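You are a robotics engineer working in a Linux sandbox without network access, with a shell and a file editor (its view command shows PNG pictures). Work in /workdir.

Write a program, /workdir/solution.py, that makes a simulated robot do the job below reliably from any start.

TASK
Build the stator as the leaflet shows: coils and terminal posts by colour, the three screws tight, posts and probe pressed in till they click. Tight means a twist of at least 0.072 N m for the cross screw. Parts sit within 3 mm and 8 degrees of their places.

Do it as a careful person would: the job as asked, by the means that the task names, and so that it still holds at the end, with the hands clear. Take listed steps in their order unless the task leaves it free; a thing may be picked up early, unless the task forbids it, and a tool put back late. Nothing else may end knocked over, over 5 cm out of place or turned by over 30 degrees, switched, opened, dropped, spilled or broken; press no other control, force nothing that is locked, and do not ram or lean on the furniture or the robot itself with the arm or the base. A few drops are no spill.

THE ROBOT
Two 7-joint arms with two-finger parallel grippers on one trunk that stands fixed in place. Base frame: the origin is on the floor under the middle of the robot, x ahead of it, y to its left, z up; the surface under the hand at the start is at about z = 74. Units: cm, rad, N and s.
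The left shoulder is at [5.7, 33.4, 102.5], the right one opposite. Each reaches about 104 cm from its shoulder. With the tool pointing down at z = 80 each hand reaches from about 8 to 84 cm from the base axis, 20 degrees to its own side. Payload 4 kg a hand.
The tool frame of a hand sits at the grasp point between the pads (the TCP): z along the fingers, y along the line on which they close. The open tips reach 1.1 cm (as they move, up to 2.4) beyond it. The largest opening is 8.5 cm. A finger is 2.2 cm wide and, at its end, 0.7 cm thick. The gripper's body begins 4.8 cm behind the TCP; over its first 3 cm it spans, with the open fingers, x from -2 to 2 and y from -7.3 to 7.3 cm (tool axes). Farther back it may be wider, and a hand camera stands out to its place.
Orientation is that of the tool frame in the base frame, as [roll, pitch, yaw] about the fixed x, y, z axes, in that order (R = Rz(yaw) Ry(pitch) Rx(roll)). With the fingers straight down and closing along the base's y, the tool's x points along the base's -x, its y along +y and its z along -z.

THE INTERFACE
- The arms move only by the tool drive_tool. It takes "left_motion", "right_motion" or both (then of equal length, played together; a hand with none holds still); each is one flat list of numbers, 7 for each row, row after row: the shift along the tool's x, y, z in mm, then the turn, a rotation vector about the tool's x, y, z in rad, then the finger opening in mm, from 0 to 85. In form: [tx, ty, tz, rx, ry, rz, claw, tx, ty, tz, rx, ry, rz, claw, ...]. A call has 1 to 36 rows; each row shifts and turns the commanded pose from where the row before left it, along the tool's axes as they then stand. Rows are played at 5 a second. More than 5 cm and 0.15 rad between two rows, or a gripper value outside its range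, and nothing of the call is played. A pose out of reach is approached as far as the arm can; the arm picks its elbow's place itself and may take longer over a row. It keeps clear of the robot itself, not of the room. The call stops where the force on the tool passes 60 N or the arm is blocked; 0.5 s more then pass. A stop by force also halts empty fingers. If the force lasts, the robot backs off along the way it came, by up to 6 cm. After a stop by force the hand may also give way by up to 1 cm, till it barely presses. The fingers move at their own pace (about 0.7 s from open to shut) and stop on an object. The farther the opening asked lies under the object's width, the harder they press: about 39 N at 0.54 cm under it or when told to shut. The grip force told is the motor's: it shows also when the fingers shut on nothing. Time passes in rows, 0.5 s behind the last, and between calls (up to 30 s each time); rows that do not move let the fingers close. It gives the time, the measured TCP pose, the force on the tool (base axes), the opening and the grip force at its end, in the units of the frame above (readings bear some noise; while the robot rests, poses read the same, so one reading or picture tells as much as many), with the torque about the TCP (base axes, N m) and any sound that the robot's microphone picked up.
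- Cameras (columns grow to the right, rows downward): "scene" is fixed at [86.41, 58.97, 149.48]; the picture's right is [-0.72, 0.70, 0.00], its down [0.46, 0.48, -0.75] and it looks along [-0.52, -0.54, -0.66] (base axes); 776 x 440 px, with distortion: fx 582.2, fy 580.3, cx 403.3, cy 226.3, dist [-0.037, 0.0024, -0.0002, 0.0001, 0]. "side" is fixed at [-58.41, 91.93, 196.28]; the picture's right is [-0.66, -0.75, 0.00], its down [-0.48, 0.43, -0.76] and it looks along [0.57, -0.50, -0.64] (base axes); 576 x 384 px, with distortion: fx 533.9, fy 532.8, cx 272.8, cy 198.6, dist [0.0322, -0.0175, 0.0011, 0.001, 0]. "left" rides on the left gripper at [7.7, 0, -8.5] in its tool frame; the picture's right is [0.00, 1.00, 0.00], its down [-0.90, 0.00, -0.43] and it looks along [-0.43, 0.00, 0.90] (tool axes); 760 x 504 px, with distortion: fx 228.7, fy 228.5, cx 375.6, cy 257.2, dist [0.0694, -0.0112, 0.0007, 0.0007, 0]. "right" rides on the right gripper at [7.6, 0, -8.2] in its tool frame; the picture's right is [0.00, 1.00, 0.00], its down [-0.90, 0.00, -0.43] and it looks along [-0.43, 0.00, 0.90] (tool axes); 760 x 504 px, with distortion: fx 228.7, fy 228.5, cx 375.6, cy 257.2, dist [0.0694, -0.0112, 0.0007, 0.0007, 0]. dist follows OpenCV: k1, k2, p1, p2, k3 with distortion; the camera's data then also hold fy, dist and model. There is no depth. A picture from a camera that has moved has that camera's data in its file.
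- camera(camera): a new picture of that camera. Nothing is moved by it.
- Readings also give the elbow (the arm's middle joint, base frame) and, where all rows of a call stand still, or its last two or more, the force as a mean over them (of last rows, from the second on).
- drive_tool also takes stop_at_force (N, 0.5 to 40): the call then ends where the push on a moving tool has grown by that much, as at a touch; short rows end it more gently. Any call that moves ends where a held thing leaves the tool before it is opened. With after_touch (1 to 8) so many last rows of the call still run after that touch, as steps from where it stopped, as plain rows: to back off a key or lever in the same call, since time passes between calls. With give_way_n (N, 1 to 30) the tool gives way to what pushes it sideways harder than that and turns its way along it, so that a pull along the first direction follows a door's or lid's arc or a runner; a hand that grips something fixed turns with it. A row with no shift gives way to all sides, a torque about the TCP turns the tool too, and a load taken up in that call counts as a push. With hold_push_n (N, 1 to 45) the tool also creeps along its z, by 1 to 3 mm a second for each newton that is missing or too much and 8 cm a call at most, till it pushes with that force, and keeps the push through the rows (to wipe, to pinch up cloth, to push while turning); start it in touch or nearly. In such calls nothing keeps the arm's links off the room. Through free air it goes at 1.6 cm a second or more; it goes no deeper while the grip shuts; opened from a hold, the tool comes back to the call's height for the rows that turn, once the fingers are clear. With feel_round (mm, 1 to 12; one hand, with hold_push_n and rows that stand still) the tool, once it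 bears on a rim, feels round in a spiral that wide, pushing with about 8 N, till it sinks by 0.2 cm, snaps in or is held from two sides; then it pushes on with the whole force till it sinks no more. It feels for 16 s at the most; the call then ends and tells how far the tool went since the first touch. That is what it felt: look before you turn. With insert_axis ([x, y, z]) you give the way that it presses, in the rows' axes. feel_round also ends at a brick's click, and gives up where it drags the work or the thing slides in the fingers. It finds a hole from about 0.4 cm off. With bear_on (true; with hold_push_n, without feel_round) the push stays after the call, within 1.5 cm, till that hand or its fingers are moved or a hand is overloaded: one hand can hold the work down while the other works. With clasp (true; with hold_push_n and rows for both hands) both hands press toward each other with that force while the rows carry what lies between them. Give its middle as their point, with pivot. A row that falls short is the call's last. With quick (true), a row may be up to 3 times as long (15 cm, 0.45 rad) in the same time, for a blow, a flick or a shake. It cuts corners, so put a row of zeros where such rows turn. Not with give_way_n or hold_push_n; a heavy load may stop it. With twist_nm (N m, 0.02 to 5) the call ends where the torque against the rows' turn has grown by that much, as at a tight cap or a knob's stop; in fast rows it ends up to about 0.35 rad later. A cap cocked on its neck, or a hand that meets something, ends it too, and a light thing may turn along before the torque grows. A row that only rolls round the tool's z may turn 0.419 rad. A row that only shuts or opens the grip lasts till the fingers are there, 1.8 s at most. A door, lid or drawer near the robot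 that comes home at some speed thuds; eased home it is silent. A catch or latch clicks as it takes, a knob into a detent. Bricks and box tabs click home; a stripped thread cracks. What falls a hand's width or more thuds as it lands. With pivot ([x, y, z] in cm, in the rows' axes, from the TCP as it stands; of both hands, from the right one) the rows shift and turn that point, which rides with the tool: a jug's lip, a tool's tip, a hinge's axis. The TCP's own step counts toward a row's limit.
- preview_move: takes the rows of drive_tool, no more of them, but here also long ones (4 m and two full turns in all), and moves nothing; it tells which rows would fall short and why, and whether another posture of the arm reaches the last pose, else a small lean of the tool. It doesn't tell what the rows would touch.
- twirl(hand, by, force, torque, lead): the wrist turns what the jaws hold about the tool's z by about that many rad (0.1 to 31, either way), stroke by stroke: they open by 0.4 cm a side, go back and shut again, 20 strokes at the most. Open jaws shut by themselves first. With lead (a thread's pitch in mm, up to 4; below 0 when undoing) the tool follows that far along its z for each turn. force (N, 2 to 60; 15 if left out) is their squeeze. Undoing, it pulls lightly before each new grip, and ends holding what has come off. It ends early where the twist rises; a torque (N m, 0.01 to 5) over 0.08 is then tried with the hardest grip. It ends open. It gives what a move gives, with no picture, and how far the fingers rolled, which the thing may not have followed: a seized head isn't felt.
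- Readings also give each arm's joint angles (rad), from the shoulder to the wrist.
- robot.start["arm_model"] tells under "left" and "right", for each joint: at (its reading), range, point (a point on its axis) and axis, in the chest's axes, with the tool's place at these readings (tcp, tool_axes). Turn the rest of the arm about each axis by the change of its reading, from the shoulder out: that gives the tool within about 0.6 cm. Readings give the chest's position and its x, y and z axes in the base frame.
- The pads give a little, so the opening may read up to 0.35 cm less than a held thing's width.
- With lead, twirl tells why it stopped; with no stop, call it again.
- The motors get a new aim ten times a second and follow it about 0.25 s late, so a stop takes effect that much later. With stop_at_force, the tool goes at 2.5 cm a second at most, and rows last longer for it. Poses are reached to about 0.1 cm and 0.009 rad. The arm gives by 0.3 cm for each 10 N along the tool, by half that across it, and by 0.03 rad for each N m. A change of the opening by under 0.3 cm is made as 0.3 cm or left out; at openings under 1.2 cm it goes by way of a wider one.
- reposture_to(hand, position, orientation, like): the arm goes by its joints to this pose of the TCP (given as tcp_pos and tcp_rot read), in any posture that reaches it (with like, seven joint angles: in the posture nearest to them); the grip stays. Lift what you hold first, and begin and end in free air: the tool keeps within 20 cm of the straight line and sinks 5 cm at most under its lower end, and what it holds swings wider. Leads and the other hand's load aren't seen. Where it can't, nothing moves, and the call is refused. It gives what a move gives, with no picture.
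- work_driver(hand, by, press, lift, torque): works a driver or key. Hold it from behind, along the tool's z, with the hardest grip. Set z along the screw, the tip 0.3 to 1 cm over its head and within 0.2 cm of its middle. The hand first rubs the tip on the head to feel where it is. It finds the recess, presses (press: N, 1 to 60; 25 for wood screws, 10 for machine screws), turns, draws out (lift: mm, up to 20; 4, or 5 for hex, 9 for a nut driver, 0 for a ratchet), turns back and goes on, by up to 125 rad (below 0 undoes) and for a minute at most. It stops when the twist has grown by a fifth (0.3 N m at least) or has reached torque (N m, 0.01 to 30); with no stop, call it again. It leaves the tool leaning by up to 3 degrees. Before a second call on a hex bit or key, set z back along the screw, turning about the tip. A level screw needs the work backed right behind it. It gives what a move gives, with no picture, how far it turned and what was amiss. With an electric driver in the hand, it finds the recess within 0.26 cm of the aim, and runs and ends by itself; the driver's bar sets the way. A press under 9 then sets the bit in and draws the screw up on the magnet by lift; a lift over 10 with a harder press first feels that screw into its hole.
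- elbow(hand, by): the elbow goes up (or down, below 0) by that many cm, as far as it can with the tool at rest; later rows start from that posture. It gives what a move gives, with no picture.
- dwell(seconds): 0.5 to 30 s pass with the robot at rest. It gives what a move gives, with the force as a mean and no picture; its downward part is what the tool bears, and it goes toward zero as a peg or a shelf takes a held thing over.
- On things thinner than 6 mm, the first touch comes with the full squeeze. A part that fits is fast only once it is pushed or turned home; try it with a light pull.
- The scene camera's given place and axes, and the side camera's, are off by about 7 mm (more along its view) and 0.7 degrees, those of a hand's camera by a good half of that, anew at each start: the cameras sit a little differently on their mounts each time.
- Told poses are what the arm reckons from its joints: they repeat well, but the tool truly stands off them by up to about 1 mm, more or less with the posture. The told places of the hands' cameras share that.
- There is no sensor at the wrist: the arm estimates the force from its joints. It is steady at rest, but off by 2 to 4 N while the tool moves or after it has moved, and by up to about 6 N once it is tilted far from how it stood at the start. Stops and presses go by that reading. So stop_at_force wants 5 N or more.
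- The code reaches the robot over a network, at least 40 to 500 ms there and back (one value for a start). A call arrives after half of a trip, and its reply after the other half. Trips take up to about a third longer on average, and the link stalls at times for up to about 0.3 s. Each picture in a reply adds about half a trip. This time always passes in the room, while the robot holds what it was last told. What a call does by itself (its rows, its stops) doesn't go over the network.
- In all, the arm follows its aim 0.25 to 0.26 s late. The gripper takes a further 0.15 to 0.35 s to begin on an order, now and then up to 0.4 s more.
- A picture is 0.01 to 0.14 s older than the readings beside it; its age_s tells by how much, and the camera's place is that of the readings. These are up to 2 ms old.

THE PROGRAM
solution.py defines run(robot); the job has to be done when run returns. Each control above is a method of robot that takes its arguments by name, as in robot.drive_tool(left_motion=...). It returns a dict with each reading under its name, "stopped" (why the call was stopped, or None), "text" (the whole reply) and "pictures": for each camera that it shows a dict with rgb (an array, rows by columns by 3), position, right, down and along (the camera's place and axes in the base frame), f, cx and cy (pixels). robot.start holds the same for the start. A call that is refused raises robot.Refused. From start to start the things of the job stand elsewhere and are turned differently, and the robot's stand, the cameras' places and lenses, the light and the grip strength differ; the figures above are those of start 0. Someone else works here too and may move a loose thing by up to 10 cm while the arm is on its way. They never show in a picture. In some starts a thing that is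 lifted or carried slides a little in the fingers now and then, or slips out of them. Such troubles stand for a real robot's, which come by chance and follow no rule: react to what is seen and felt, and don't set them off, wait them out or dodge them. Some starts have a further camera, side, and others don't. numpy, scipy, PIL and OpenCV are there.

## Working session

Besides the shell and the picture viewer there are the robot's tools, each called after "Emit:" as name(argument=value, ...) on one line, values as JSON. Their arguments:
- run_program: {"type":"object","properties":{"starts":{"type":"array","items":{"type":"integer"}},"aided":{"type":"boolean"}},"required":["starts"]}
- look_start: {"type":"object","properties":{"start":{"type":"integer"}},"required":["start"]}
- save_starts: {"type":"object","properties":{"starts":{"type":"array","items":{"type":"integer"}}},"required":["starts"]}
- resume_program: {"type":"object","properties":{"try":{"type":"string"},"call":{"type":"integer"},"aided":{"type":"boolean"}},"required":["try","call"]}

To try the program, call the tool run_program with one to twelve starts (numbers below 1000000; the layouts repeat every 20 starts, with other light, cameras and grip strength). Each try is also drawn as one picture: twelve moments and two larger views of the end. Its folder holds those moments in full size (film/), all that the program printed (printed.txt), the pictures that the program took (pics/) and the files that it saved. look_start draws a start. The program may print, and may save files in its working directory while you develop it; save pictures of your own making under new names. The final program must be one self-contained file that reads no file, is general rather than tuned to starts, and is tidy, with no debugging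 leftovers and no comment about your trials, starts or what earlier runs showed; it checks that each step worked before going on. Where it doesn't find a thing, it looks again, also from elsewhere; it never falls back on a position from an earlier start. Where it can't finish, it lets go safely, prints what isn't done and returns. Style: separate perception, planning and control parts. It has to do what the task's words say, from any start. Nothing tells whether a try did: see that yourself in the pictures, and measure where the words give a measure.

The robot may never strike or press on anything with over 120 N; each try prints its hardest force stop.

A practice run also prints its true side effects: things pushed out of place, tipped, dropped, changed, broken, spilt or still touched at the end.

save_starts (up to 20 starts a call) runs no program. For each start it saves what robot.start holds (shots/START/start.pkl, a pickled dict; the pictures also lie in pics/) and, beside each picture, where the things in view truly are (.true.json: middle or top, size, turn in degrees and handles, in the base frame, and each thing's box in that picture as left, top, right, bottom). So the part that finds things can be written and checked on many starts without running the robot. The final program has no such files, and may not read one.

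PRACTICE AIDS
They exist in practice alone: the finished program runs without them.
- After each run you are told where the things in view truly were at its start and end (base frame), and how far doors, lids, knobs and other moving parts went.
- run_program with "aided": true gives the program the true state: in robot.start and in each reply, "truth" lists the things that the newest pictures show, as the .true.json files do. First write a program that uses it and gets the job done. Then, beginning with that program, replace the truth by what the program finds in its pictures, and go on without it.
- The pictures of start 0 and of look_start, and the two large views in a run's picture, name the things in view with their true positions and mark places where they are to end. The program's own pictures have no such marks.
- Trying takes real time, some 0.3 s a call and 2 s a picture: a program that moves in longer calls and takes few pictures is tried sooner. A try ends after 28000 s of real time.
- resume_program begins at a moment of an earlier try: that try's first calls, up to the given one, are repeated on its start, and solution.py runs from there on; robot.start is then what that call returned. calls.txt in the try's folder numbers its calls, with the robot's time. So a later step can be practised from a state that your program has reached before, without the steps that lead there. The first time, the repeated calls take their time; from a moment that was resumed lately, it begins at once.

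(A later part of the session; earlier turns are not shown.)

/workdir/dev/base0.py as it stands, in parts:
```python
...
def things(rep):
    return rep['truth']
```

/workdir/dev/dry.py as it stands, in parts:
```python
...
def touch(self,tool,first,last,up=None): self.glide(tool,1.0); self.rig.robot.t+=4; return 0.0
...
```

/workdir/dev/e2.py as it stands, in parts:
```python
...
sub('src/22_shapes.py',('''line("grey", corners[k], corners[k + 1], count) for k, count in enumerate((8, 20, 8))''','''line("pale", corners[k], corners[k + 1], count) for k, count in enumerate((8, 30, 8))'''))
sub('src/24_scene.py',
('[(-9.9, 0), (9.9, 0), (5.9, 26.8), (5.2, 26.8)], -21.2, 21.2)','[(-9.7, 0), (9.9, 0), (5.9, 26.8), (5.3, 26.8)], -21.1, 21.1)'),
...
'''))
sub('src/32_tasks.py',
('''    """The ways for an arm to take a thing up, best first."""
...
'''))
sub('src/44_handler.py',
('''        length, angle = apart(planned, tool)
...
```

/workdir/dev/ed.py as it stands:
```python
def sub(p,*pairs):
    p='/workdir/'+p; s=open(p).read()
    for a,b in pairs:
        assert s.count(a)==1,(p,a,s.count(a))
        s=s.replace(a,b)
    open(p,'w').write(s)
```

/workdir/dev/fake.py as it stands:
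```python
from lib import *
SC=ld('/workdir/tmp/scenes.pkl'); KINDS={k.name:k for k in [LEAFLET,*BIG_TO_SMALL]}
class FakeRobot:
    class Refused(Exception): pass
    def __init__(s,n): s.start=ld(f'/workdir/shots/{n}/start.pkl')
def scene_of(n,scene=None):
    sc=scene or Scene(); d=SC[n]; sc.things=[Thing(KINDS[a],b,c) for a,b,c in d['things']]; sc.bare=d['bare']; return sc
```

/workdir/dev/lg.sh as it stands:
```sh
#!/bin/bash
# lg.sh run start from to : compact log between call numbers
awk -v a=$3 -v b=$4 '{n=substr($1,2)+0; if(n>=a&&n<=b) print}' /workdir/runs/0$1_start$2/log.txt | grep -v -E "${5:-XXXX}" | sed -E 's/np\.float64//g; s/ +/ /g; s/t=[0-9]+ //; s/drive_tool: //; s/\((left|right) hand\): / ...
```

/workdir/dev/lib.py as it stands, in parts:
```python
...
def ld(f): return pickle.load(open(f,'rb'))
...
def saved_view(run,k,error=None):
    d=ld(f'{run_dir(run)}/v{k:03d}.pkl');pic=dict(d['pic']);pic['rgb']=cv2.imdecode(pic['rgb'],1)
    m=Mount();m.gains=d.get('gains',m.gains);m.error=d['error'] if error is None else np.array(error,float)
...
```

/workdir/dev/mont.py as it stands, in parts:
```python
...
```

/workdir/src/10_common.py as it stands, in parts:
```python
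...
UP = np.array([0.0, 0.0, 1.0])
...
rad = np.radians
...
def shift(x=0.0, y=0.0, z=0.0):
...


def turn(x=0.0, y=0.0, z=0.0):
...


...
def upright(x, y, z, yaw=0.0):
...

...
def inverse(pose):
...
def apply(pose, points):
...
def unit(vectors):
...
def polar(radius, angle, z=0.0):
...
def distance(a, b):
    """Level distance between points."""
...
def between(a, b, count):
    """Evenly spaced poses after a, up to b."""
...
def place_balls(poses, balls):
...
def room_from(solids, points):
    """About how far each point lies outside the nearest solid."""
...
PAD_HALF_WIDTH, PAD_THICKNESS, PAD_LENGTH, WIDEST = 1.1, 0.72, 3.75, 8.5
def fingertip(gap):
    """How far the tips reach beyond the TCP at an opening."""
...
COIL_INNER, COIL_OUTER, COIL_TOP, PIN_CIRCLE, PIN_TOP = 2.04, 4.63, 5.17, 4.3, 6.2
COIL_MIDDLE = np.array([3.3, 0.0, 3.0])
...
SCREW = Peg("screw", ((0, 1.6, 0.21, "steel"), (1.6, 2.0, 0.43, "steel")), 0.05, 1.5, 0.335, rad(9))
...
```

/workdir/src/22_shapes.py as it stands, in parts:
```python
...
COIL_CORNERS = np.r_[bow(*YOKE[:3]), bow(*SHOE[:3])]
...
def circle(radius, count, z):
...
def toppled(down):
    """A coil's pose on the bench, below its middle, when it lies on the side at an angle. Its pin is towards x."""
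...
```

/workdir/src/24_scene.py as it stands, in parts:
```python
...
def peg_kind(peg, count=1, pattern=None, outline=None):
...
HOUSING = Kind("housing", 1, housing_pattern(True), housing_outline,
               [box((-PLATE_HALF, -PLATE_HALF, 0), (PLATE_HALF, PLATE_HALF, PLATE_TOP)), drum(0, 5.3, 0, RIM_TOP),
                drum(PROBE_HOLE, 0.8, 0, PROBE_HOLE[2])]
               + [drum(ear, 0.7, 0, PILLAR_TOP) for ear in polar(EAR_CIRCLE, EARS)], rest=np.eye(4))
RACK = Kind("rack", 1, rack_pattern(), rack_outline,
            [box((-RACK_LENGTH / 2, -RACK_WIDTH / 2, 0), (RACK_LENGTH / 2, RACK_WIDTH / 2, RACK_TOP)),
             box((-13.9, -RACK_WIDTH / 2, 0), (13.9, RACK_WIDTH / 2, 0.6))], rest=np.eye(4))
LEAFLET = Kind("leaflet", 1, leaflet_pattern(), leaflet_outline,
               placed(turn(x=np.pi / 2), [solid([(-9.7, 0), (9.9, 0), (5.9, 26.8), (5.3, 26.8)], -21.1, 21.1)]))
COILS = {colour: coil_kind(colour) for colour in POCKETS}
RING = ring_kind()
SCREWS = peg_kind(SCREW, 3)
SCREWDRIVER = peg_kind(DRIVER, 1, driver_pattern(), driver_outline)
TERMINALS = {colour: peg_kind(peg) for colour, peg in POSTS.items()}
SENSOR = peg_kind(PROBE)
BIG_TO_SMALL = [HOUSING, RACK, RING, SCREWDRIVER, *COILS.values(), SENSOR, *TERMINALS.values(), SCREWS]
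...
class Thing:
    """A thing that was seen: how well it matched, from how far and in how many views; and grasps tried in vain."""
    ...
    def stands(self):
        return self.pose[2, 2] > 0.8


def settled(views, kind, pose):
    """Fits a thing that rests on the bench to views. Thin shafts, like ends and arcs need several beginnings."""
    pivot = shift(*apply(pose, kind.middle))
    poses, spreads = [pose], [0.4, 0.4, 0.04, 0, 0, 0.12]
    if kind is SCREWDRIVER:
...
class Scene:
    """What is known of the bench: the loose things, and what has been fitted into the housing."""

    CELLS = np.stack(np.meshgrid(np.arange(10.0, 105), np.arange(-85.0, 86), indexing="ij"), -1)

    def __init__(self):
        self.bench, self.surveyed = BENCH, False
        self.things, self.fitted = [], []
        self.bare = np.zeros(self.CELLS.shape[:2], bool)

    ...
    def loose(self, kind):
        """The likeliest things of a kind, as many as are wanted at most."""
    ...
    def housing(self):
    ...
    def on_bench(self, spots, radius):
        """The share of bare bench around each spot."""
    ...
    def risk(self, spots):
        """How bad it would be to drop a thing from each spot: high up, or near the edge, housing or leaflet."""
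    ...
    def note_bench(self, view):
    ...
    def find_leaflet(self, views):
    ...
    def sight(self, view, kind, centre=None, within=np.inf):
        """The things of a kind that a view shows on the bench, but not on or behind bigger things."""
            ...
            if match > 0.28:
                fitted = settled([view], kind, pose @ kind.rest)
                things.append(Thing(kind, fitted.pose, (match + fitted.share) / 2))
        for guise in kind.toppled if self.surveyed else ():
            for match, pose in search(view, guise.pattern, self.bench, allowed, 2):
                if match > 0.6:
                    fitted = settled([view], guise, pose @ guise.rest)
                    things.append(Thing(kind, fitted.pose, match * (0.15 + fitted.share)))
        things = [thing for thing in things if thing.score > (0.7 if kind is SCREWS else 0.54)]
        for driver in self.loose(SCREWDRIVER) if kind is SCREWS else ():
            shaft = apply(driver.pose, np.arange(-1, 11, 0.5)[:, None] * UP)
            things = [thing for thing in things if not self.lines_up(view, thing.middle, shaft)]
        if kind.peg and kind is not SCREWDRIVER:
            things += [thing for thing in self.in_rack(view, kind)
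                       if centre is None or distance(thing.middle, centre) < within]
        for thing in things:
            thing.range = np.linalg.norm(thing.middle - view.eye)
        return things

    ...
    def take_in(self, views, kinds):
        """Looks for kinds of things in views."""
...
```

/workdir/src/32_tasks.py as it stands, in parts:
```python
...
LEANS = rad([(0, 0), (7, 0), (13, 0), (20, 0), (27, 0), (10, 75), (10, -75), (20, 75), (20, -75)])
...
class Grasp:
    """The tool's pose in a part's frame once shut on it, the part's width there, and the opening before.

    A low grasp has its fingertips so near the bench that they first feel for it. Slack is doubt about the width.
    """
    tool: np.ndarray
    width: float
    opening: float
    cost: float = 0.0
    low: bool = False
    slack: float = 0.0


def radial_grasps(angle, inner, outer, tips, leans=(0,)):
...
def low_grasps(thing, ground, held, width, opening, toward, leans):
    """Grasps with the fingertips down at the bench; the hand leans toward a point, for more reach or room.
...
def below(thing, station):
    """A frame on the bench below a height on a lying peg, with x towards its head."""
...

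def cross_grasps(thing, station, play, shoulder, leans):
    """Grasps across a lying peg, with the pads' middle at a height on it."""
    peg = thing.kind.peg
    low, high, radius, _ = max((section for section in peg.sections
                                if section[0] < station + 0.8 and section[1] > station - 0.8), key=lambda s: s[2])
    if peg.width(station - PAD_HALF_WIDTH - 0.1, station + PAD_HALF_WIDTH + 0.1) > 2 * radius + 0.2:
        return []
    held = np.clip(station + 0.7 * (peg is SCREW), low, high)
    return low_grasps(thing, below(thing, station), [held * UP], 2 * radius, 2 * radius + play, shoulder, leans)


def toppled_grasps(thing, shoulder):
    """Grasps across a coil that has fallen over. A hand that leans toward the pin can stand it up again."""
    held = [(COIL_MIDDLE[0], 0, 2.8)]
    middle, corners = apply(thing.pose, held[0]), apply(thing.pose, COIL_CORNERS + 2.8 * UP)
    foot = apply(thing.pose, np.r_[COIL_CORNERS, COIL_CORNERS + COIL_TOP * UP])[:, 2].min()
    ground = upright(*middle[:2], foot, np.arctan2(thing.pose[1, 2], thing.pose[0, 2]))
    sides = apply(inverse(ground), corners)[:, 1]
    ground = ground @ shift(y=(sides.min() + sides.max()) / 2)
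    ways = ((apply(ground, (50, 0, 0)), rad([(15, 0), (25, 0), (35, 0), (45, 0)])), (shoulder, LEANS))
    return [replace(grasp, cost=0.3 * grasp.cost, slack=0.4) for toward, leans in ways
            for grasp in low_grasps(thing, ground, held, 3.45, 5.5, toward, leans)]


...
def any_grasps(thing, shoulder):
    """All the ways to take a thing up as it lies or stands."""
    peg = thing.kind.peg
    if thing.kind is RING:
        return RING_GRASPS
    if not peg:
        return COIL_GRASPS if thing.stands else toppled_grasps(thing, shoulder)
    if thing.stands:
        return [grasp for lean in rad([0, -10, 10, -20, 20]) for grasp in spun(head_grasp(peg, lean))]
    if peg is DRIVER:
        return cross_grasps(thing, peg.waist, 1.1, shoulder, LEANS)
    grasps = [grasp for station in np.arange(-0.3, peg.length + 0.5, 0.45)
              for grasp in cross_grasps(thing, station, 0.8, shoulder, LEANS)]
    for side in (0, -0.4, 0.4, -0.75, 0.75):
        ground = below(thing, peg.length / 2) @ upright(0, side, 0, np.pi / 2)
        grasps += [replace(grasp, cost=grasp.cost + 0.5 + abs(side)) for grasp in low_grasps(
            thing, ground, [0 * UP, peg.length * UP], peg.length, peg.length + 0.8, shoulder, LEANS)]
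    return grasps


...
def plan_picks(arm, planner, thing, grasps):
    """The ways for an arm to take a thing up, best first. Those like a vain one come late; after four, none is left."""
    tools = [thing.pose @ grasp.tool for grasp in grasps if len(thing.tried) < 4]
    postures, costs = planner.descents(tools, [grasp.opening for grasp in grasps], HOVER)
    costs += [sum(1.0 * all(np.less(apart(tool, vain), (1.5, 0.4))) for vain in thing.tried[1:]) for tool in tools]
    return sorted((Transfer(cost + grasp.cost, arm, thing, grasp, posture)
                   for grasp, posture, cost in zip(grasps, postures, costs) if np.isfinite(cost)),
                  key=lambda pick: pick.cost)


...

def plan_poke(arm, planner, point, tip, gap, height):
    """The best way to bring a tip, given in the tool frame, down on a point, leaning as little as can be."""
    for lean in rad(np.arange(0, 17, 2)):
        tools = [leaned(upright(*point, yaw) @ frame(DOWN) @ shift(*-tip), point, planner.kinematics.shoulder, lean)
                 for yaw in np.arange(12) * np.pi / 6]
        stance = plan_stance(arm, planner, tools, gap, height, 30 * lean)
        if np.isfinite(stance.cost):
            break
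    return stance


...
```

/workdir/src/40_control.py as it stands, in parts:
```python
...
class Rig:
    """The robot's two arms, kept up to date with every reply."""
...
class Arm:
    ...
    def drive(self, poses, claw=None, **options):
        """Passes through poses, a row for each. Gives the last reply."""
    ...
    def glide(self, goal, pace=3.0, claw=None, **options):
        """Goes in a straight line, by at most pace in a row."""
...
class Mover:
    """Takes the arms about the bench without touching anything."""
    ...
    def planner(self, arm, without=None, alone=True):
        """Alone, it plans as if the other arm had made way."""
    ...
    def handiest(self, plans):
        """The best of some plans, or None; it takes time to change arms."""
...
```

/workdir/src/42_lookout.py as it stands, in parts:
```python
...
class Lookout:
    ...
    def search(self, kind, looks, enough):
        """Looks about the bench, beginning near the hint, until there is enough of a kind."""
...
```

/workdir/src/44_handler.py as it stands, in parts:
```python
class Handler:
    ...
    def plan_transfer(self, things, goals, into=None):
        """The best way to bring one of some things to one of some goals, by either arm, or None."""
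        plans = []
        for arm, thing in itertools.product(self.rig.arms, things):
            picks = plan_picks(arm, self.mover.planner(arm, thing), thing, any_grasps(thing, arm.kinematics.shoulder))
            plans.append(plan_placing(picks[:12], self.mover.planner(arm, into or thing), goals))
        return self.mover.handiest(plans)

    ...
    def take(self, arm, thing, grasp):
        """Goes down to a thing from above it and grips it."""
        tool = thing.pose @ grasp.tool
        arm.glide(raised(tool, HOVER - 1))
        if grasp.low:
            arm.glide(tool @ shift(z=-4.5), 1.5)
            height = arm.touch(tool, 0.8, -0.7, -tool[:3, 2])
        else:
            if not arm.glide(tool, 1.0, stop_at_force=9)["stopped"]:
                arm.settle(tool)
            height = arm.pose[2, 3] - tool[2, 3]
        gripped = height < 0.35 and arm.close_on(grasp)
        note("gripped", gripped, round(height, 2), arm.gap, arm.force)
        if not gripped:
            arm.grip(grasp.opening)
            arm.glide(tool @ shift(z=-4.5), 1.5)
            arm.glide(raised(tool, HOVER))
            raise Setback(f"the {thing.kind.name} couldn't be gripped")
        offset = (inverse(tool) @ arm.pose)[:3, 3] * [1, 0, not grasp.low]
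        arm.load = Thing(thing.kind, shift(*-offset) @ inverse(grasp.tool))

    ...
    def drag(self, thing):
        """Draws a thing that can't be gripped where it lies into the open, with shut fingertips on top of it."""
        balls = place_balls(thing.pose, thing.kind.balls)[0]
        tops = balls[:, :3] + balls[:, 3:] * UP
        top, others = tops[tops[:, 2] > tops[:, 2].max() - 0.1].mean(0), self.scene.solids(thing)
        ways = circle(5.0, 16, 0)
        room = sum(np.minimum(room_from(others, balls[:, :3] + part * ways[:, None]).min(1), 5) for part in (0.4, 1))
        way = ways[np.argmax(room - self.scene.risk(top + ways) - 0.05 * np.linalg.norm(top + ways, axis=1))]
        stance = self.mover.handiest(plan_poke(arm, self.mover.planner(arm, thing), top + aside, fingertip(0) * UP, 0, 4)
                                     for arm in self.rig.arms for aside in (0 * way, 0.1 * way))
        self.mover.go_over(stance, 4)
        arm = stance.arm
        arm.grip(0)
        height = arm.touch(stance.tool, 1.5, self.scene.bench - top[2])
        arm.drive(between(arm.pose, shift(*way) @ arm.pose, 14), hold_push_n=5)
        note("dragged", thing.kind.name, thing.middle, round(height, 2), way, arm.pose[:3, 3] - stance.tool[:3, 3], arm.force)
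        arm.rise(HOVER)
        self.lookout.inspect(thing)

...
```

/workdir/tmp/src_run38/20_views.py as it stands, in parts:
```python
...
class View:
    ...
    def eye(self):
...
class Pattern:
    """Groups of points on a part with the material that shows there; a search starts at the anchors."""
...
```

```bash
cd /workdir; for s in 4 3 10; do W=190 dev/lg.sh 39 $s 0 300 "calibrated|stopped in row" ; done; cat runs/039_start4/hops.txt | awk '{print $2-1.1-2.8*$3, $4}' | sort -n | awk 'NR%4==0' | tr '\n' ';'
```

```text
[44 v15] dragged screw [48.66 1.26 74.32] -0.0 [ 4.62 -1.91 0. ] [ 4.5 -1.87 -0.9 ] [-3.6 1.3 7. ]
[47 v16] RESULT screw axis [0.97 0.18 0.16] moved [0. 0. 0.] False False
[55 v17] dragged screw [ 59.6 -34.66 74.32] 0.4 [-3.54 3.54 0. ] [-3.32 3.42 -0.86] [ 3.8 -4.1 4.6]
[58 v18] RESULT screw axis [0.82 0.55 0.16] moved [0.22 0.42 0. ] True False
[65 v19] dragged screw [ 53.03 -23.35 74.32] -0.05 [ 1.91 -4.62 0. ] [ 1.86 -4.36 -0.9 ] [-0.1 1.9 6. ]
[68 v20] RESULT screw axis [ 0.96 -0.23 0.16] moved [0. 0. 0.] False False
[76 v21] dragged red post [ 59.7 -24.31 74.67] -0.02 [-3.54 -3.54 0. ] [-3.44 -3.35 -1.41] [3. 1.8 5. ]
[79 v22] RESULT red post axis [ 0.3 -0.95 0. ] moved [-0.54 -0.28 0. ] True False
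[88 v23] dragged blue post [ 59.17 -19.19 74.67] -0.03 [-4.62 1.91 0. ] [-4.67 1.93 -1.35] [ 0.6 -1.3 -0.5]
[91 v24] RESULT blue post axis [ 0.05 -1. 0. ] moved [0.28 0.06 0. ] True False
[98 v25] dragged probe [ 61. -33.67 74.68] -0.07 [ 1.91 -4.62 0. ] [ 1.91 -4.42 -1.37] [-0.4 1.9 5.8]
[101 v26] RESULT probe axis [0.87 0.49 0. ] moved [ 0.32 -0.61 0. ] True False
[109 v27] dragged red coil [49.47 34.52 76.98] 0.67 [-1.91 -4.62 0. ] [-1.89 -4.61 -1. ] [1.9 2.2 0.9]
[112 v28] RESULT red coil axis [0. 0. 1.] moved [-0.13 -0.05 -0. ] True True
[121 v29] dragged red coil [49.31 34.45 76.99] 0.6 [-1.91 -4.62 0. ] [-1.86 -4.64 -1. ] [2.1 2.7 1. ]
[124 v30] RESULT red coil axis [0. 0. 1.] moved [ 0.3 -0.37 -0. ] True True
[135 v31] dragged screwdriver [ 32.64 -31.93 75.09] -0.83 [-1.91 -4.62 0. ] [-2.14 -4.83 -2.21] [ 1.4 1.6 -0.4]
[139 v32] RESULT screwdriver axis [-1. 0.04 0.06] moved [-0.56 -4.43 0.04] True False
[44 v15] dragged screw [61.4 -9.13 74.45] -0.93 [-3.54 -3.54 0. ] [-3.26 -3.46 -1.02] [1.7 1.2 7.5]
[47 v16] RESULT screw axis [ 0.28 -0.95 0.16] moved [-3.81 4.51 0. ] True False
[56 v17] dragged screw [57.66 -4.62 74.45] -0.15 [-0. -5. 0.] [ 0.11 -4.99 -1.04] [1. 4.3 4.9]
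[59 v18] RESULT screw axis [ 0.04 -0.99 0.16] moved [0. 0. 0.] False False
[67 v19] dragged screw [ 66.16 -25.2 74.45] -0.16 [-1.91 4.62 0. ] [-1.6 4.3 -1.04] [ 1.4 -4.6 2.9]
[70 v20] RESULT screw axis [-0.41 -0.9 0.16] moved [ 0.25 1.24 -0. ] True False
[77 v21] dragged red post [ 78.29 -25.38 74.8 ] -0.17 [-1.91 -4.62 0. ] [-1.56 -4.2 -1.5 ] [1.8 2.5 4.9]
[80 v22] RESULT red post axis [-0.78 -0.62 0. ] moved [ 0.5 -0.43 0. ] True False
[89 v23] dragged blue post [ 71.12 -19.99 74.81] -0.21 [ 4.62 -1.91 0. ] [ 4.53 -1.78 -1.54] [-4.1 1.8 4.2]
[93 v24] RESULT blue post axis [ 0.59 -0.8 0. ] moved [ 0.45 0.4 -0.01] True False
[100 v25] dragged probe [ 52.46 -56.95 74.8 ] -0.14 [-3.54 3.54 0. ] [-3.21 3.25 -1.48] [ 1.4 -3.9 4.6]
[103 v26] RESULT probe axis [-0.49 -0.87 0. ] moved [-0.78 0.38 -0. ] True False
[111 v27] dragged red coil [37.69 5.96 77.11] -0.03 [4.62 1.91 0. ] [ 4.67 1.95 -0.52] [-1.9 -0.4 -0.6]
[114 v28] RESULT red coil axis [0. 0. 1.] moved [ 2.23 1.03 -1.67] True False
[124 v29] dragged red coil [52.96 37.51 77.12] -0.03 [-3.54 -3.54 0. ] [-3.51 -3.52 -0.34] [ 1.4 -0.1 0. ]
[127 v30] RESULT red coil axis [0. 0. 1.] moved [-2.09 -0.4 -1.56] True False
[137 v31] dragged screwdriver [ 42.99 -42.08 75.21] -0.86 [-3.54 -3.54 0. ] [-3.5 -3.51 -2.66] [-0.4 1. -1.2]
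[140 v32] RESULT screwdriver axis [-0.99 -0.09 0.06] moved [0.09 0.21 0.03] True False
[44 v15] dragged screw [ 45.54 -18.54 74.47] -0.16 [-0. -5. 0.] [ 0.05 -4.92 -1.06] [1.3 2.3 7.6]
[47 v16] RESULT screw axis [-0.45 0.88 0.16] moved [ 0.58 -1.76 -0. ] True False
[56 v17] dragged screw [ 46.08 -20.31 74.47] -0.14 [-4.62 -1.91 0. ] [-4.55 -1.94 -1.07] [ 3.2 -0.8 5.3]
[59 v18] RESULT screw axis [-0.36 0.92 0.16] moved [-1.34 -1.07 0. ] True False
[66 v19] dragged screw [ 44.77 -21.31 74.47] -0.16 [-4.62 1.91 0. ] [-4.39 1.73 -1.05] [ 4.9 -0.1 4.5]
[69 v20] RESULT screw axis [-0.26 0.95 0.16] moved [-1.13 -0.43 0. ] True False
[80 v21] dragged red post [ 68.7 -25.46 74.83] -0.18 [-3.54 3.54 0. ] [-3.11 3.23 -1.56] [ 2.4 -3.8 5.9]
[83 v22] RESULT red post axis [ 0.02 -1. 0. ] moved [ 0.88 -0.18 -0. ] True False
[92 v23] dragged blue post [ 51.81 -29.84 74.83] -0.15 [-5. 0. 0.] [-4.58 0.01 -1.57] [4.2 0.1 4.2]
[95 v24] RESULT blue post axis [ 1. -0.02 0. ] moved [-1.29 0.15 -0.01] True False
[102 v25] dragged probe [ 66.98 -45.62 74.82] -0.11 [0. 5. 0.] [ 0.08 4.66 -1.48] [-0.3 -5.3 6.4]
[105 v26] RESULT probe axis [0.65 0.76 0. ] moved [-0.17 0.37 0. ] True False
[112 v27] dragged red coil [40.66 4.46 77.13] -0.04 [-3.54 -3.54 0. ] [-3.52 -3.56 -1.39] [-0.2 1.3 -1.5]
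[115 v28] RESULT red coil axis [0. 0. 1.] moved [0. 0. 0.] False True
[125 v29] dragged red coil [56.14 35.94 77.13] -0.04 [-4.62 -1.91 0. ] [-4.61 -1.99 -1.11] [ 2. 0.5 -0.5]
[128 v30] RESULT red coil axis [0. 0. 1.] moved [-2.37 -1.73 -1.7 ] True False
[136 v31] dragged screwdriver [ 45.18 -36.77 75.19] -0.77 [-5. 0. 0.] [-5.04 0.02 -2.96] [-1. -0.7 -2.6]
[139 v32] RESULT screwdriver axis [-0.97 0.24 0.06] moved [ 0.17 -0. 0.04] True False
-0.464 0.02;-0.292 0.02;-0.052 0.02;0.264 0.02;0.408 0.02;0.54 0.05;0.724 0.01;0.836 0.08;1.048 0.01;1.492 0.03;2.912 0.02;
```

```bash
cd /workdir; cat dev/t44.py; sed -n '/^def peg_outline/,/^def /p;/^def peg_pattern/,/^def /p;/^def lying/,/^def /p' src/22_shapes.py; cd dev; python t44.py 39 4 52 -11 74.5 16 16 17 19 20 21 22
```

```text
from lib import *
# t44.py run_start x y z radius views...
d=glob.glob(f'/workdir/runs/0{sys.argv[1]}_start{sys.argv[2]}')[0]; p=np.array(list(map(float,sys.argv[3:6]))); R=float(sys.argv[6]); ims=[]
for k in map(int,sys.argv[7:]):
    v=saved_view(d,k); uv=v.project(p); r=R*229/np.linalg.norm(p-v.eye)
    ims.append(overlay(v,[p[None]],330,window=(*(uv-r),*(uv+r))))
mont(ims,min(len(ims),5),'/workdir/tmp/m.png')
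def peg_outline(peg):
    def outline(eye):
        sight = unit(peg.middle - eye)
        side = unit(np.cross(sight, UP))
        lengthwise = np.cross(side, sight)
        parts = []
        for index, (first, last, radius, material) in enumerate(peg.sections):
            count = int(2 + 6 * (last - first))
            across = np.arctan2(side[1], side[0])
            sense = np.sign(np.cross(UP, side) @ lengthwise) * np.pi
            edges = joined([line(material, radius * side + first * UP, radius * side + last * UP, count),
                            line(material, last * UP - radius * side, first * UP - radius * side, count),
                            arc(material, last * UP, radius, int(3 + 10 * radius), across, across + sense),
                            arc(material, first * UP, radius, int(3 + 10 * radius), across + sense,
                                across + 2 * sense)])
            keep = np.ones(len(edges.points), bool)
            for other, (low, high, wide, stuff) in enumerate(peg.sections):
                if other != index and ((other - index) * sight[2] < 0 or stuff == material):
                    half = np.sqrt(np.maximum(wide ** 2 - (edges.points @ side) ** 2, 0))
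                    place, bulge = edges.points @ lengthwise, half * abs(sight[2]) + 0.03
                    keep &= ~((half > 0.05) & (place > low * lengthwise[2] - bulge)
                              & (place < high * lengthwise[2] + bulge))
            parts.append(edges[keep])
        return joined(parts)
    return outline


def driver_outline(eye):
def lying(peg):
    """A lying peg's pose in a frame on the bench below its middle, with x towards its head."""
    return shift(z=peg.height) @ turn(y=np.pi / 2 - peg.lean) @ shift(z=-peg.length / 2)


def peg_pattern(peg):
def peg_pattern(peg):
    marks, beside = [], []
    for first, last, radius, material in peg.sections:
        lengths = first + (last - first) * np.array([0.2, 0.5, 0.8])
        marks.append((material, [(0, y * radius, z) for z in lengths for y in (-0.5, 0, 0.5)]))
        beside += [(0, y * (radius + 0.35), lengths[1]) for y in (-1, 1)]
    main = max(peg.sections, key=lambda section: (section[1] - section[0]) * section[2])[3]
    marks += [("bench", beside), ("bench", [(0, 0, -0.55), (0, 0, peg.length + 0.7)]), ("not " + main, beside)]
    marks = [(material, apply(lying(peg), points)) for material, points in marks]
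    anchor = next(points.mean(0) for material, points in marks if material == main)
    return Pattern(main, anchor[None], marks, 24)


def driver_pattern():
```

View /workdir/tmp/m.png

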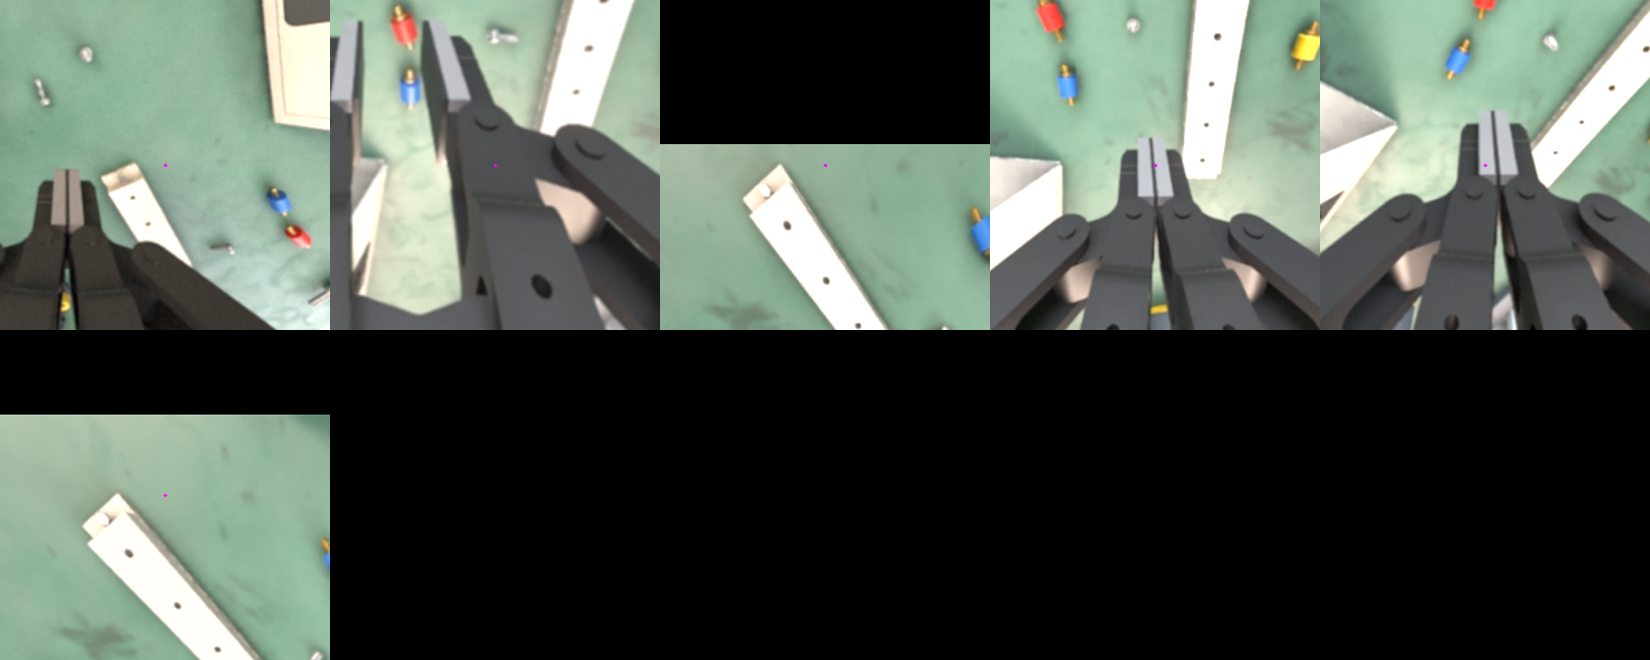

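```bash
cd /workdir && cat > dev/e3.py <<'E'
from ed import sub
sub('src/22_shapes.py',
('''def driver_pattern():''','''def upended_pattern():
    """A screw that stands on its head."""
    head, beside = circle(0.27, 8, 0.4), circle(0.8, 12, 0.2)
    return Pattern("steel", 0.6 * UP[None], [("steel", head), ("steel", np.array([[1.0], [1.4], [1.8]]) * UP),
                                             ("bench", beside), ("not steel", beside)], 1)


def driver_pattern():'''))
sub('src/24_scene.py',
('''SCREWS = peg_kind(SCREW, 3)
''','''SCREWS = peg_kind(SCREW, 3)
SCREWS.toppled = [replace(SCREWS, pattern=upended_pattern(), rest=shift(z=SCREW.length) @ turn(x=np.pi))]
'''),
('''        return self.pose[2, 2] > 0.8

''','''        return self.pose[2, 2] > 0.8

    @property
    def defies_grip(self):
        return self.pose[2, 2] < -0.8 or len(self.tried) > 3

'''),
('''        things = [thing for thing in things if thing.score > (0.7 if kind is SCREWS else 0.54)]
''','''        things = [thing for thing in things if thing.score > (0.7 if kind is SCREWS else 0.54)
                  and room_from(others, thing.middle) > 0.1
                  and not any(mark.kind is kind and distance(mark.middle, thing.middle) < 0.7 for mark in self.marks)]
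'''),
('''        self.things, self.fitted = [], []
''','''        self.things, self.fitted, self.marks = [], [], []
'''),
('''    """What is known of the bench: the loose things, and what has been fitted into the housing."""''',
 '''    """What is known of the bench: loose things, what is fitted into the housing, and marks that look like things."""'''))
sub('src/32_tasks.py',
('''Those like a vain one come late; after four, none is left."""''','''Those like one that was tried in vain come late."""'''),
('if len(thing.tried) < 4]','if not thing.defies_grip]'))
sub('src/44_handler.py',
('''        arm.drive(between(arm.pose, shift(*way) @ arm.pose, 14), hold_push_n=5)
''','''        if top[2] + height < self.scene.bench + 0.25:
            self.scene.marks.append(replace(thing))
        else:
            arm.glide(shift(*way) @ arm.pose, 0.4, stop_at_force=15)
'''),
('height = arm.touch(stance.tool, 1.5, self.scene.bench - top[2])','height = arm.touch(stance.tool, 1.5, self.scene.bench - top[2] - 0.3)'))
E
cd dev && PYTHONPATH=. python e3.py && cat > t50.py <<'E'
from lib import *
import lib
# screw sightings against truth in saved views
G=SCREWS.toppled[0]
def run(d,ks):
    for k in ks:
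        try: v=saved_view(d,k)
        except: break
        sc=Scene(); sc.surveyed=True; sc.note_bench(v)
        if sc.bare.sum()<300: continue
        T=[t for t in v.truth if t['name']=='cross screw']
        out=[]
        def allowed(sp): return (distance(sp,v.eye)<1.5*(v.eye[2]-74))&(sc.on_bench(sp,2)>.3)
        for m,p in search(v,G.pattern,74.05,allowed,3):
            f=settled([v],G,p@G.rest); c=apply(f.pose,G.middle)
            al=min(v.truth,key=lambda t:distance(t['centre'],c)); dd=distance(al['centre'],c)
            tag=(al['name'][-7:]+('UP' if al['name']=='cross screw' and abs(al['centre'][2]-75)<.15 else '')) if dd<3 else 'none'
            if m>.6 or 'UP' in tag: out.append(f"{tag} m{m:.2f} s{f.share:.2f} ={m*(.15+f.share):.2f} d{dd:.1f} r{np.linalg.norm(c-v.eye):.0f}")
        if out: print(d[-10:],k,' | '.join(out))
for s in (4,3,10): run(f'/workdir/runs/039_start{s}',range(15,33))
run('/workdir/runs/035_start7',range(49,62))
E
python t50.py
```

```text
039_start4 15 s screw m0.96 s0.71 =0.82 d0.5 r20 | s screw m0.96 s0.44 =0.56 d0.7 r20 | s screw m0.90 s0.39 =0.48 d0.7 r20
039_start4 16 s screwUP m1.00 s0.77 =0.92 d0.1 r20 | s screw m0.94 s0.49 =0.61 d0.4 r21 | s screw m0.90 s0.59 =0.66 d0.5 r20
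039_start4 17 e probe m0.94 s0.50 =0.62 d2.3 r19 | e probe m0.89 s0.50 =0.58 d0.2 r19 | none m0.89 s0.31 =0.41 d9.2 r28
039_start4 18 e probe m0.95 s0.46 =0.58 d2.2 r19 | e probe m0.90 s0.44 =0.53 d1.6 r19 | e probe m0.89 s0.41 =0.50 d0.2 r19
039_start4 19 s screw m0.96 s0.57 =0.69 d0.5 r19 | s screw m0.91 s0.52 =0.61 d0.3 r19 | e probe m0.82 s0.44 =0.48 d0.3 r24
039_start4 20 s screwUP m1.00 s1.00 =1.15 d0.1 r19 | none m0.91 s0.30 =0.41 d9.4 r23 | wdriver m0.84 s0.29 =0.37 d1.8 r27
039_start4 21 s screwUP m0.97 s0.59 =0.72 d0.1 r21 | none m0.91 s0.39 =0.49 d9.3 r28 | e probe m0.91 s0.27 =0.38 d2.1 r21
039_start4 22 s screwUP m1.00 s0.39 =0.54 d0.5 r21 | none m0.80 s0.17 =0.25 d6.7 r32 | none m0.80 s0.23 =0.31 d5.1 r25
039_start4 23 s screwUP m1.00 s0.64 =0.79 d0.1 r20 | none m0.77 s0.44 =0.46 d9.0 r23 | none m0.77 s0.34 =0.38 d4.3 r31
039_start4 24 s screwUP m1.00 s0.40 =0.55 d0.5 r21 | none m0.79 s0.29 =0.35 d12.0 r35 | none m0.79 s0.30 =0.36 d6.6 r33
039_start4 25 s screwUP m0.96 s0.78 =0.89 d0.1 r23 | e probe m0.95 s0.59 =0.70 d2.2 r20 | none m0.93 s0.55 =0.65 d9.2 r29
039_start4 26 e probe m0.95 s0.55 =0.66 d2.3 r20 | e probe m0.90 s0.53 =0.61 d0.1 r20 | none m0.89 s0.30 =0.40 d9.3 r28
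039_start4 27 none m0.80 s0.23 =0.31 d16.7 r27 | none m0.77 s0.19 =0.26 d9.5 r33 | or coil m0.76 s0.21 =0.28 d2.4 r28
039_start4 28 none m0.83 s0.24 =0.32 d16.7 r27 | none m0.80 s0.24 =0.31 d7.6 r28 | none m0.79 s0.26 =0.33 d4.8 r28
039_start4 29 none m0.82 s0.30 =0.37 d16.7 r27 | or coil m0.81 s0.39 =0.44 d1.9 r22 | or coil m0.78 s0.23 =0.29 d1.7 r24
039_start4 30 none m0.87 s0.39 =0.47 d16.6 r26 | none m0.80 s0.15 =0.24 d9.3 r29 | or coil m0.79 s0.28 =0.33 d2.2 r22
039_start4 31 s screwUP m0.94 s0.46 =0.57 d0.6 r33 | none m0.88 s0.58 =0.64 d9.0 r23 | none m0.87 s0.63 =0.68 d6.4 r22
039_start4 32 wdriver m0.90 s0.38 =0.48 d1.0 r20 | none m0.89 s0.39 =0.48 d6.5 r22 | none m0.89 s0.37 =0.46 d5.8 r22
039_start3 15 s screw m0.98 s0.70 =0.83 d0.7 r20 | s screw m0.89 s0.49 =0.57 d0.5 r20 | none m0.82 s0.38 =0.44 d8.7 r22
039_start3 16 s screw m0.96 s0.52 =0.65 d0.8 r21 | none m0.82 s0.46 =0.50 d8.5 r25 | none m0.77 s0.31 =0.36 d14.2 r25
039_start3 17 s screw m0.96 s0.61 =0.73 d0.5 r20 | none m0.79 s0.28 =0.34 d6.8 r25 | or coil m0.78 s0.49 =0.50 d1.1 r32Traceback (most recent call last):
  File "/workdir/dev/t50.py", line 20, in <module>
    for s in (4,3,10): run(f'/workdir/runs/039_start{s}',range(15,33))
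                       ~~~^^^^^^^^^^^^^^^^^^^^^^^^^^^^^^^^^^^^^^^^^^^^
  File "/workdir/dev/t50.py", line 16, in run
    al=min(v.truth,key=lambda t:distance(t['centre'],c)); dd=distance(al['centre'],c)
ValueError: min() iterable argument is empty
```

```bash
cd /workdir && cat > dev/e4.py <<'E'
from ed import sub
sub('src/24_scene.py',
('''SCREWS.toppled = [replace(SCREWS, pattern=upended_pattern(), rest=shift(z=SCREW.length) @ turn(x=np.pi))]
''',''),
('''        things = [thing for thing in things if thing.score > (0.7 if kind is SCREWS else 0.54)
                  and room_from(others, thing.middle) > 0.1
                  and not any(mark.kind is kind and distance(mark.middle, thing.middle) < 0.7 for mark in self.marks)]
''','''        things = [thing for thing in things if thing.score > (0.7 if kind is SCREWS else 0.54)]
        if kind is SCREWS and self.surveyed:
            things += [Thing(kind, pose @ shift(z=SCREW.length) @ turn(x=np.pi), 0.7 * match)
                       for match, pose in search(view, upended_pattern(), self.bench, allowed, 5)
                       if match > 0.94 and all(distance(pose[:3, 3], thing.middle) > 1.6 for thing in things)]
        things = [thing for thing in things if room_from(others, thing.middle) > 0.1
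                  and not any(mark.kind is kind and distance(mark.middle, thing.middle) < 0.7 for mark in self.marks)]
'''))
E
cd dev && PYTHONPATH=. python e4.py && cat > t50.py <<'E'
from lib import *
import lib
KINDS={k.name:k for k in [LEAFLET,*BIG_TO_SMALL]}
def scene_from(d):
    f=sorted(glob.glob(d+'/cp_*.pkl'),key=lambda f:int(f.split('cp_')[1][:-4]))
    sc=Scene(); sc.surveyed=True
    if f:
        st=ld(f[0]); sc.things=[Thing(**{**t,'kind':KINDS[t['kind']]}) for t in st['things']]; sc.bench=st['bench']
        sc.bare=np.unpackbits(st['bare'])[:sc.bare.size].reshape(sc.bare.shape).astype(bool)
    else:
        vs=[saved_view(d,k) for k in range(1,9)]
        for k,v in enumerate(vs): w=saved_view(d,14 if k<4 else 11); v.mount=saved_view(d,[j for j in range(15,33) if saved_view(d,j).arm==v.arm][0]).mount
        sc.surveyed=False; sc.find_leaflet(vs); sc.take_in(vs,BIG_TO_SMALL); sc.surveyed=True
    return sc
def run(d,ks):
    sc=scene_from(d); n=0
    for k in ks:
        try: v=saved_view(d,k)
        except: break
        if not v.truth: continue
        out=[]; n+=1
        for t in sc.sight(v,SCREWS):
            if t.pose[2,2]>-.8: continue
            c=t.middle; al=min(v.truth,key=lambda t:distance(t['centre'],c)); dd=distance(al['centre'],c)
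            tag=(al['name'][-7:]+('UP' if al['name']=='cross screw' and abs(al['centre'][2]-75)<.15 else '')) if dd<3 else 'none'
            out.append(f"{tag} {t.score/.7:.2f} d{dd:.1f} r{t.range:.0f} @{c[0]:.0f},{c[1]:.0f}")
        if out: print(d[-10:],k,' | '.join(out))
    print(n,'views')
if __name__=='__main__':
    for s in (4,3,10): run(f'/workdir/runs/039_start{s}',range(15,33))
    for s in (20,24): run(f'/workdir/runs/038_start{s}',range(15,70))
E
python t50.py
```

```text
039_start4 16 s screwUP 1.00 d0.1 r20 @50,1
039_start4 20 s screwUP 1.00 d0.1 r19 @54,-24
039_start4 21 s screwUP 0.97 d0.4 r21 @54,-24
039_start4 22 s screwUP 1.00 d0.4 r21 @54,-24
039_start4 23 s screwUP 1.00 d0.3 r20 @54,-24
039_start4 24 s screwUP 1.00 d0.4 r21 @54,-24
18 views
5 views
18 views
55 views
55 views
```

```bash
cd /workdir/dev && cat > t51.py <<'E'
from fake import *
rng=np.random.default_rng(int(sys.argv[1]))
def surface(kind):
    if kind.peg: return np.concatenate([circle(r,8,z) for lo,hi,r,_ in kind.peg.sections for z in (lo,hi)])
    return np.r_[COIL_CORNERS,COIL_CORNERS+COIL_TOP*UP,[polar(PIN_CIRCLE,0,PIN_TOP)]]
res={}
for n in map(int,sys.argv[1:]):
    rig=Rig(FakeRobot(n)); sc=scene_of(n); mv=Mover(rig,sc)
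    sc.things=[t for t in sc.things if t.kind in (LEAFLET,RACK,HOUSING)]
    for ob in (LEAFLET,RACK,HOUSING):
        O=sc.loose(ob)[0]
        for kind in (SCREWS,TERMINALS['red'],SENSOR,COILS['red']):
            for i in range(6):
                rest=kind.rest if kind.peg else kind.toppled[rng.integers(4)].rest
                rest=shift(*apply(rest,kind.middle)*[-1,-1,0])@rest
                if ob is LEAFLET: start,d=apply(O.pose,(-20,rng.uniform(-20,20),0)),O.pose[:3,0]
                elif ob is RACK: sg=rng.choice([-1,1]); start,d=apply(O.pose,(rng.uniform(-12,12),sg*8,0)),-sg*O.pose[:3,1]
                else: d=polar(1,rng.uniform(0,6.3)); start=O.pose[:3,3]-15*d
                yaw=rng.uniform(0,6.3) if i%2 else np.arctan2(d[1],d[0])+np.pi/2*rng.choice([-1,1])+rng.normal()*.1
                for s in np.arange(0,14,.05):
                    P=upright(*(start+s*d)[:2],74,yaw)@rest
                    if room_from(O.solids,apply(P,surface(kind))).min()<.1: break
                t=Thing(kind,P); sc.things.append(t)
                ok=any(plan_picks(a,mv.planner(a,t),t,any_grasps(t,a.kinematics.shoulder)) for a in rig.arms)
                poke=ok
                if not ok:
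                    balls=place_balls(t.pose,kind.balls)[0]; tops=balls[:,:3]+balls[:,3:]*UP; top=tops[tops[:,2]>tops[:,2].max()-.1].mean(0)
                    poke=any(np.isfinite(plan_poke(a,mv.planner(a,t),top-x*d,fingertip(0)*UP,0,4).cost) for a in rig.arms for x in (0,.5))
                res.setdefault((ob.name,kind.name),[]).append('.' if ok else 'p' if poke else 'X'); sc.things.remove(t)
for k,v in res.items(): print(k,''.join(v))
E
export OMP_NUM_THREADS=1; (python t51.py 4 10 > ../tmp/d1.txt 2>&1 & python t51.py 3 13 > ../tmp/d2.txt 2>&1; wait); paste ../tmp/d1.txt <(awk '{print $NF}' ../tmp/d2.txt); python - <<'E'
from fake import *
for n in range(20):
    sc=scene_of(n); L=sc.loose(LEAFLET)[0]; print(n,apply(L.pose,[(-9.6,-21,0),(-9.6,21,0)])[:,:2].round().ravel(),end='; ')
E
```

```text
('leaflet', 'screw') p.p.ppp.p.p.	p.ppp.ppp.p.
('leaflet', 'red post') ...p........	............
('leaflet', 'probe') ............	............
('leaflet', 'red coil') p.p.p...p.pp	pp..p.p.p.p.
('rack', 'screw') p.p.p.ppp.pp	ppppppp.p.pp
('rack', 'red post') ...pp.......	.........p..
('rack', 'probe') p.p.....p...	............
('rack', 'red coil') p.....p...p.	p.ppp....p..
('housing', 'screw') ppX.p.Xp..Xp	ppppp.p.p..p
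('housing', 'red post') .p......pp..	p...........
('housing', 'probe') .p..........	............
('housing', 'red coil') p...pp....p.	....pp.pp.p.
0 [ 70. -33.  64.   8.]; 1 [ 74. -21.  74.  21.]; 2 [ 73. -17.  74.  24.]; 3 [ 68. -15.  67.  27.]; 4 [ 61. -11.  65.  30.]; 5 [ 86. -14.  80.  27.]; 6 [ 83. -25.  85.  17.]; 7 [64. -5. 75. 36.]; 8 [57. -8. 65. 33.]; 9 [62. -5. 63. 37.]; 10 [ 73. -17.  74.  25.]; 11 [ 63. -28.  62.  14.]; 12 [ 77. -18.  68.  23.]; 13 [ 56. -15.  52.  27.]; 14 [ 62. -16.  61.  26.]; 15 [ 66. -15.  68.  27.]; 16 [ 87. -19.  81.  23.]; 17 [ 76. -16.  76.  26.]; 18 [ 80. -25.  74.  17.]; 19 [77. -9. 74. 33.]; 
```

```bash
cd /workdir && cat > dev/e5.py <<'E'
from ed import sub
sub('src/32_tasks.py',
('''    A low grasp has its fingertips so near the bench that they first feel for it. Slack is doubt about the width.
''','''    A low grasp has its fingertips so near the bench that they first feel for it; then it may sidle towards the part.
    Slack is doubt about the width.
'''),
('''    slack: float = 0.0
''','''    slack: float = 0.0
    sidle: float = 0.0
'''),
('''    grasps = [grasp for station in np.arange(-0.3, peg.length + 0.5, 0.45)
              for grasp in cross_grasps(thing, station, 0.8, shoulder, LEANS)]
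    for side in (0, -0.4, 0.4, -0.75, 0.75):
        ground = below(thing, peg.length / 2) @ upright(0, side, 0, np.pi / 2)
        grasps += [replace(grasp, cost=grasp.cost + 0.5 + abs(side)) for grasp in low_grasps(
            thing, ground, [0 * UP, peg.length * UP], peg.length, peg.length + 0.8, shoulder, LEANS)]
    return grasps
''','''    return [grasp for station in np.arange(-0.3, peg.length + 0.5, 0.45)
            for grasp in cross_grasps(thing, station, 0.8, shoulder, LEANS)]


def end_grasps(thing, shoulder):
    """Grasps from end to end, for a peg or coil that lies along something. They may be askew and off the middle."""
    if thing.stands or thing.kind is SCREWDRIVER:
        return []
    peg = thing.kind.peg
    ends = np.array([0 * UP, peg.length * UP] if peg else [(COIL_MIDDLE[0], 0, z) for z in (0, 5.7)])
    first, last = apply(thing.pose, ends)
    middle = upright(*(first + last)[:2] / 2, footing(thing), np.arctan2(*(last - first)[1::-1]) + np.pi / 2)
    length, doubt, grasps = ends[1, 2], 0 if peg else 0.5, []
    for skew, side in itertools.product((0, -0.3, 0.3, -0.6, 0.6), (0, -0.6, 0.6, -1.3, 1.3)):
        width = length * np.cos(skew) + (0.5 if peg else 2.0) * abs(skew)
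        grasps += [replace(grasp, cost=grasp.cost + 1 + abs(side) + 2 * abs(skew), slack=doubt + 0.4 * abs(skew),
                           sidle=0.7 * abs(side))
                   for grasp in low_grasps(thing, middle @ turn(z=skew) @ shift(x=side), ends, width,
                                           min(width + 0.9 + 2 * doubt, WIDEST), shoulder, LEANS[:5])]
    return grasps
'''),
('''    foot = apply(thing.pose, np.r_[COIL_CORNERS, COIL_CORNERS + COIL_TOP * UP])[:, 2].min()
    ground = upright(*middle[:2], foot, np.arctan2(thing.pose[1, 2], thing.pose[0, 2]))
''','''    ground = upright(*middle[:2], footing(thing), np.arctan2(thing.pose[1, 2], thing.pose[0, 2]))
'''),
('''def cross_grasps(thing, station''','''def footing(thing):
    """The height of what a lying peg or coil rests on."""
    if thing.kind.peg:
        return below(thing, 0)[2, 3]
    return apply(thing.pose, np.r_[COIL_CORNERS, COIL_CORNERS + COIL_TOP * UP])[:, 2].min()


def cross_grasps(thing, station'''),
('''def plan_poke(arm, planner, point, tip, gap, height):
    """The best way to bring a tip, given in the tool frame, down on a point, leaning as little as can be."""
    for lean in rad(np.arange(0, 17, 2)):
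''','''def plan_poke(arm, planner, point, tip, gap, height, heading=0.0):
    """The best way to bring a tip, given in the tool frame, down on a point, leaning as little as can be."""
    for lean in rad(np.r_[0:17:2, 22, 28]):
'''),
('for yaw in np.arange(12) * np.pi / 6]\n        stance = plan_stance','for yaw in heading + np.arange(12) * np.pi / 6]\n        stance = plan_stance'))
sub('src/44_handler.py',
('''            picks = plan_picks(arm, self.mover.planner(arm, thing), thing, any_grasps(thing, arm.kinematics.shoulder))
''','''            planner, shoulder = self.mover.planner(arm, thing), arm.kinematics.shoulder
            picks = (plan_picks(arm, planner, thing, any_grasps(thing, shoulder))
                     or plan_picks(arm, planner, thing, end_grasps(thing, shoulder)))
'''),
('''            height = arm.touch(tool, 0.8, -0.7, -tool[:3, 2])
''','''            height = arm.touch(tool, 0.8, -0.7, -tool[:3, 2])
            if grasp.sidle and height < 0.35:
                way = unit(tool[:3, 0] * [1, 1, 0]) * np.sign(apply(inverse(grasp.tool), thing.kind.middle)[0])
                arm.glide(shift(*grasp.sidle * way) @ arm.pose, 0.1, stop_at_force=6)
'''),
('''        ways = circle(5.0, 16, 0)
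        room = sum(np.minimum(room_from(others, balls[:, :3] + part * ways[:, None]).min(1), 5) for part in (0.4, 1))
        way = ways[np.argmax(room - self.scene.risk(top + ways) - 0.05 * np.linalg.norm(top + ways, axis=1))]
        stance = self.mover.handiest(plan_poke(arm, self.mover.planner(arm, thing), top + aside, fingertip(0) * UP, 0, 4)
                                     for arm in self.rig.arms for aside in (0 * way, 0.1 * way))
''','''        ways = circle(3.0, 36, 0)
        room = sum(np.minimum(room_from(others, balls[:, :3] + part * ways[:, None]).min(1), 5) for part in (0.4, 1))
        way = ways[np.argmax(room - 0.3 * self.scene.risk(top + ways) - 0.02 * np.linalg.norm(top + ways, axis=1))]
        stances = (self.mover.handiest(plan_poke(arm, self.mover.planner(arm, thing), top + part * way,
                                                 fingertip(0) * UP, 0, 4, np.arctan2(way[1], way[0]))
                                       for arm in self.rig.arms) for part in (0, 0.15, 0.25))
        stance = next(filter(None, stances), None)
'''),
('''            arm.glide(shift(*way) @ arm.pose, 0.4, stop_at_force=15)
''','''            arm.glide(shift(*way - 0.1 * UP) @ arm.pose, 1.0)
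'''))
E
cd dev && PYTHONPATH=. python e5.py && sed -i 's/ok=any(plan_picks(a,mv.planner(a,t),t,any_grasps(t,a.kinematics.shoulder)) for a in rig.arms)/ok=any(plan_picks(a,mv.planner(a,t),t,g(t,a.kinematics.shoulder)) for g in (any_grasps,end_grasps) for a in rig.arms)/; s/fingertip(0)\*UP,0,4).cost/fingertip(0)*UP,0,4,np.arctan2(d[1],d[0])).cost/' t51.py; export OMP_NUM_THREADS=1; (python t51.py 4 10 > ../tmp/d1.txt 2>&1 & python t51.py 3 5 > ../tmp/d2.txt 2>&1; wait); paste ../tmp/d1.txt <(awk '{print $NF}' ../tmp/d2.txt)
```

```text
('leaflet', 'screw') ............	......pppppp
('leaflet', 'red post') ............	......ppp.pp
('leaflet', 'probe') ............	......p.ppp.
('leaflet', 'red coil') ............	............
('rack', 'screw') ............	............
('rack', 'red post') ............	............
('rack', 'probe') ............	............
('rack', 'red coil') ............	............
('housing', 'screw') ............	............
('housing', 'red post') ............	............
('housing', 'probe') ............	............
('housing', 'red coil') ............	............
```

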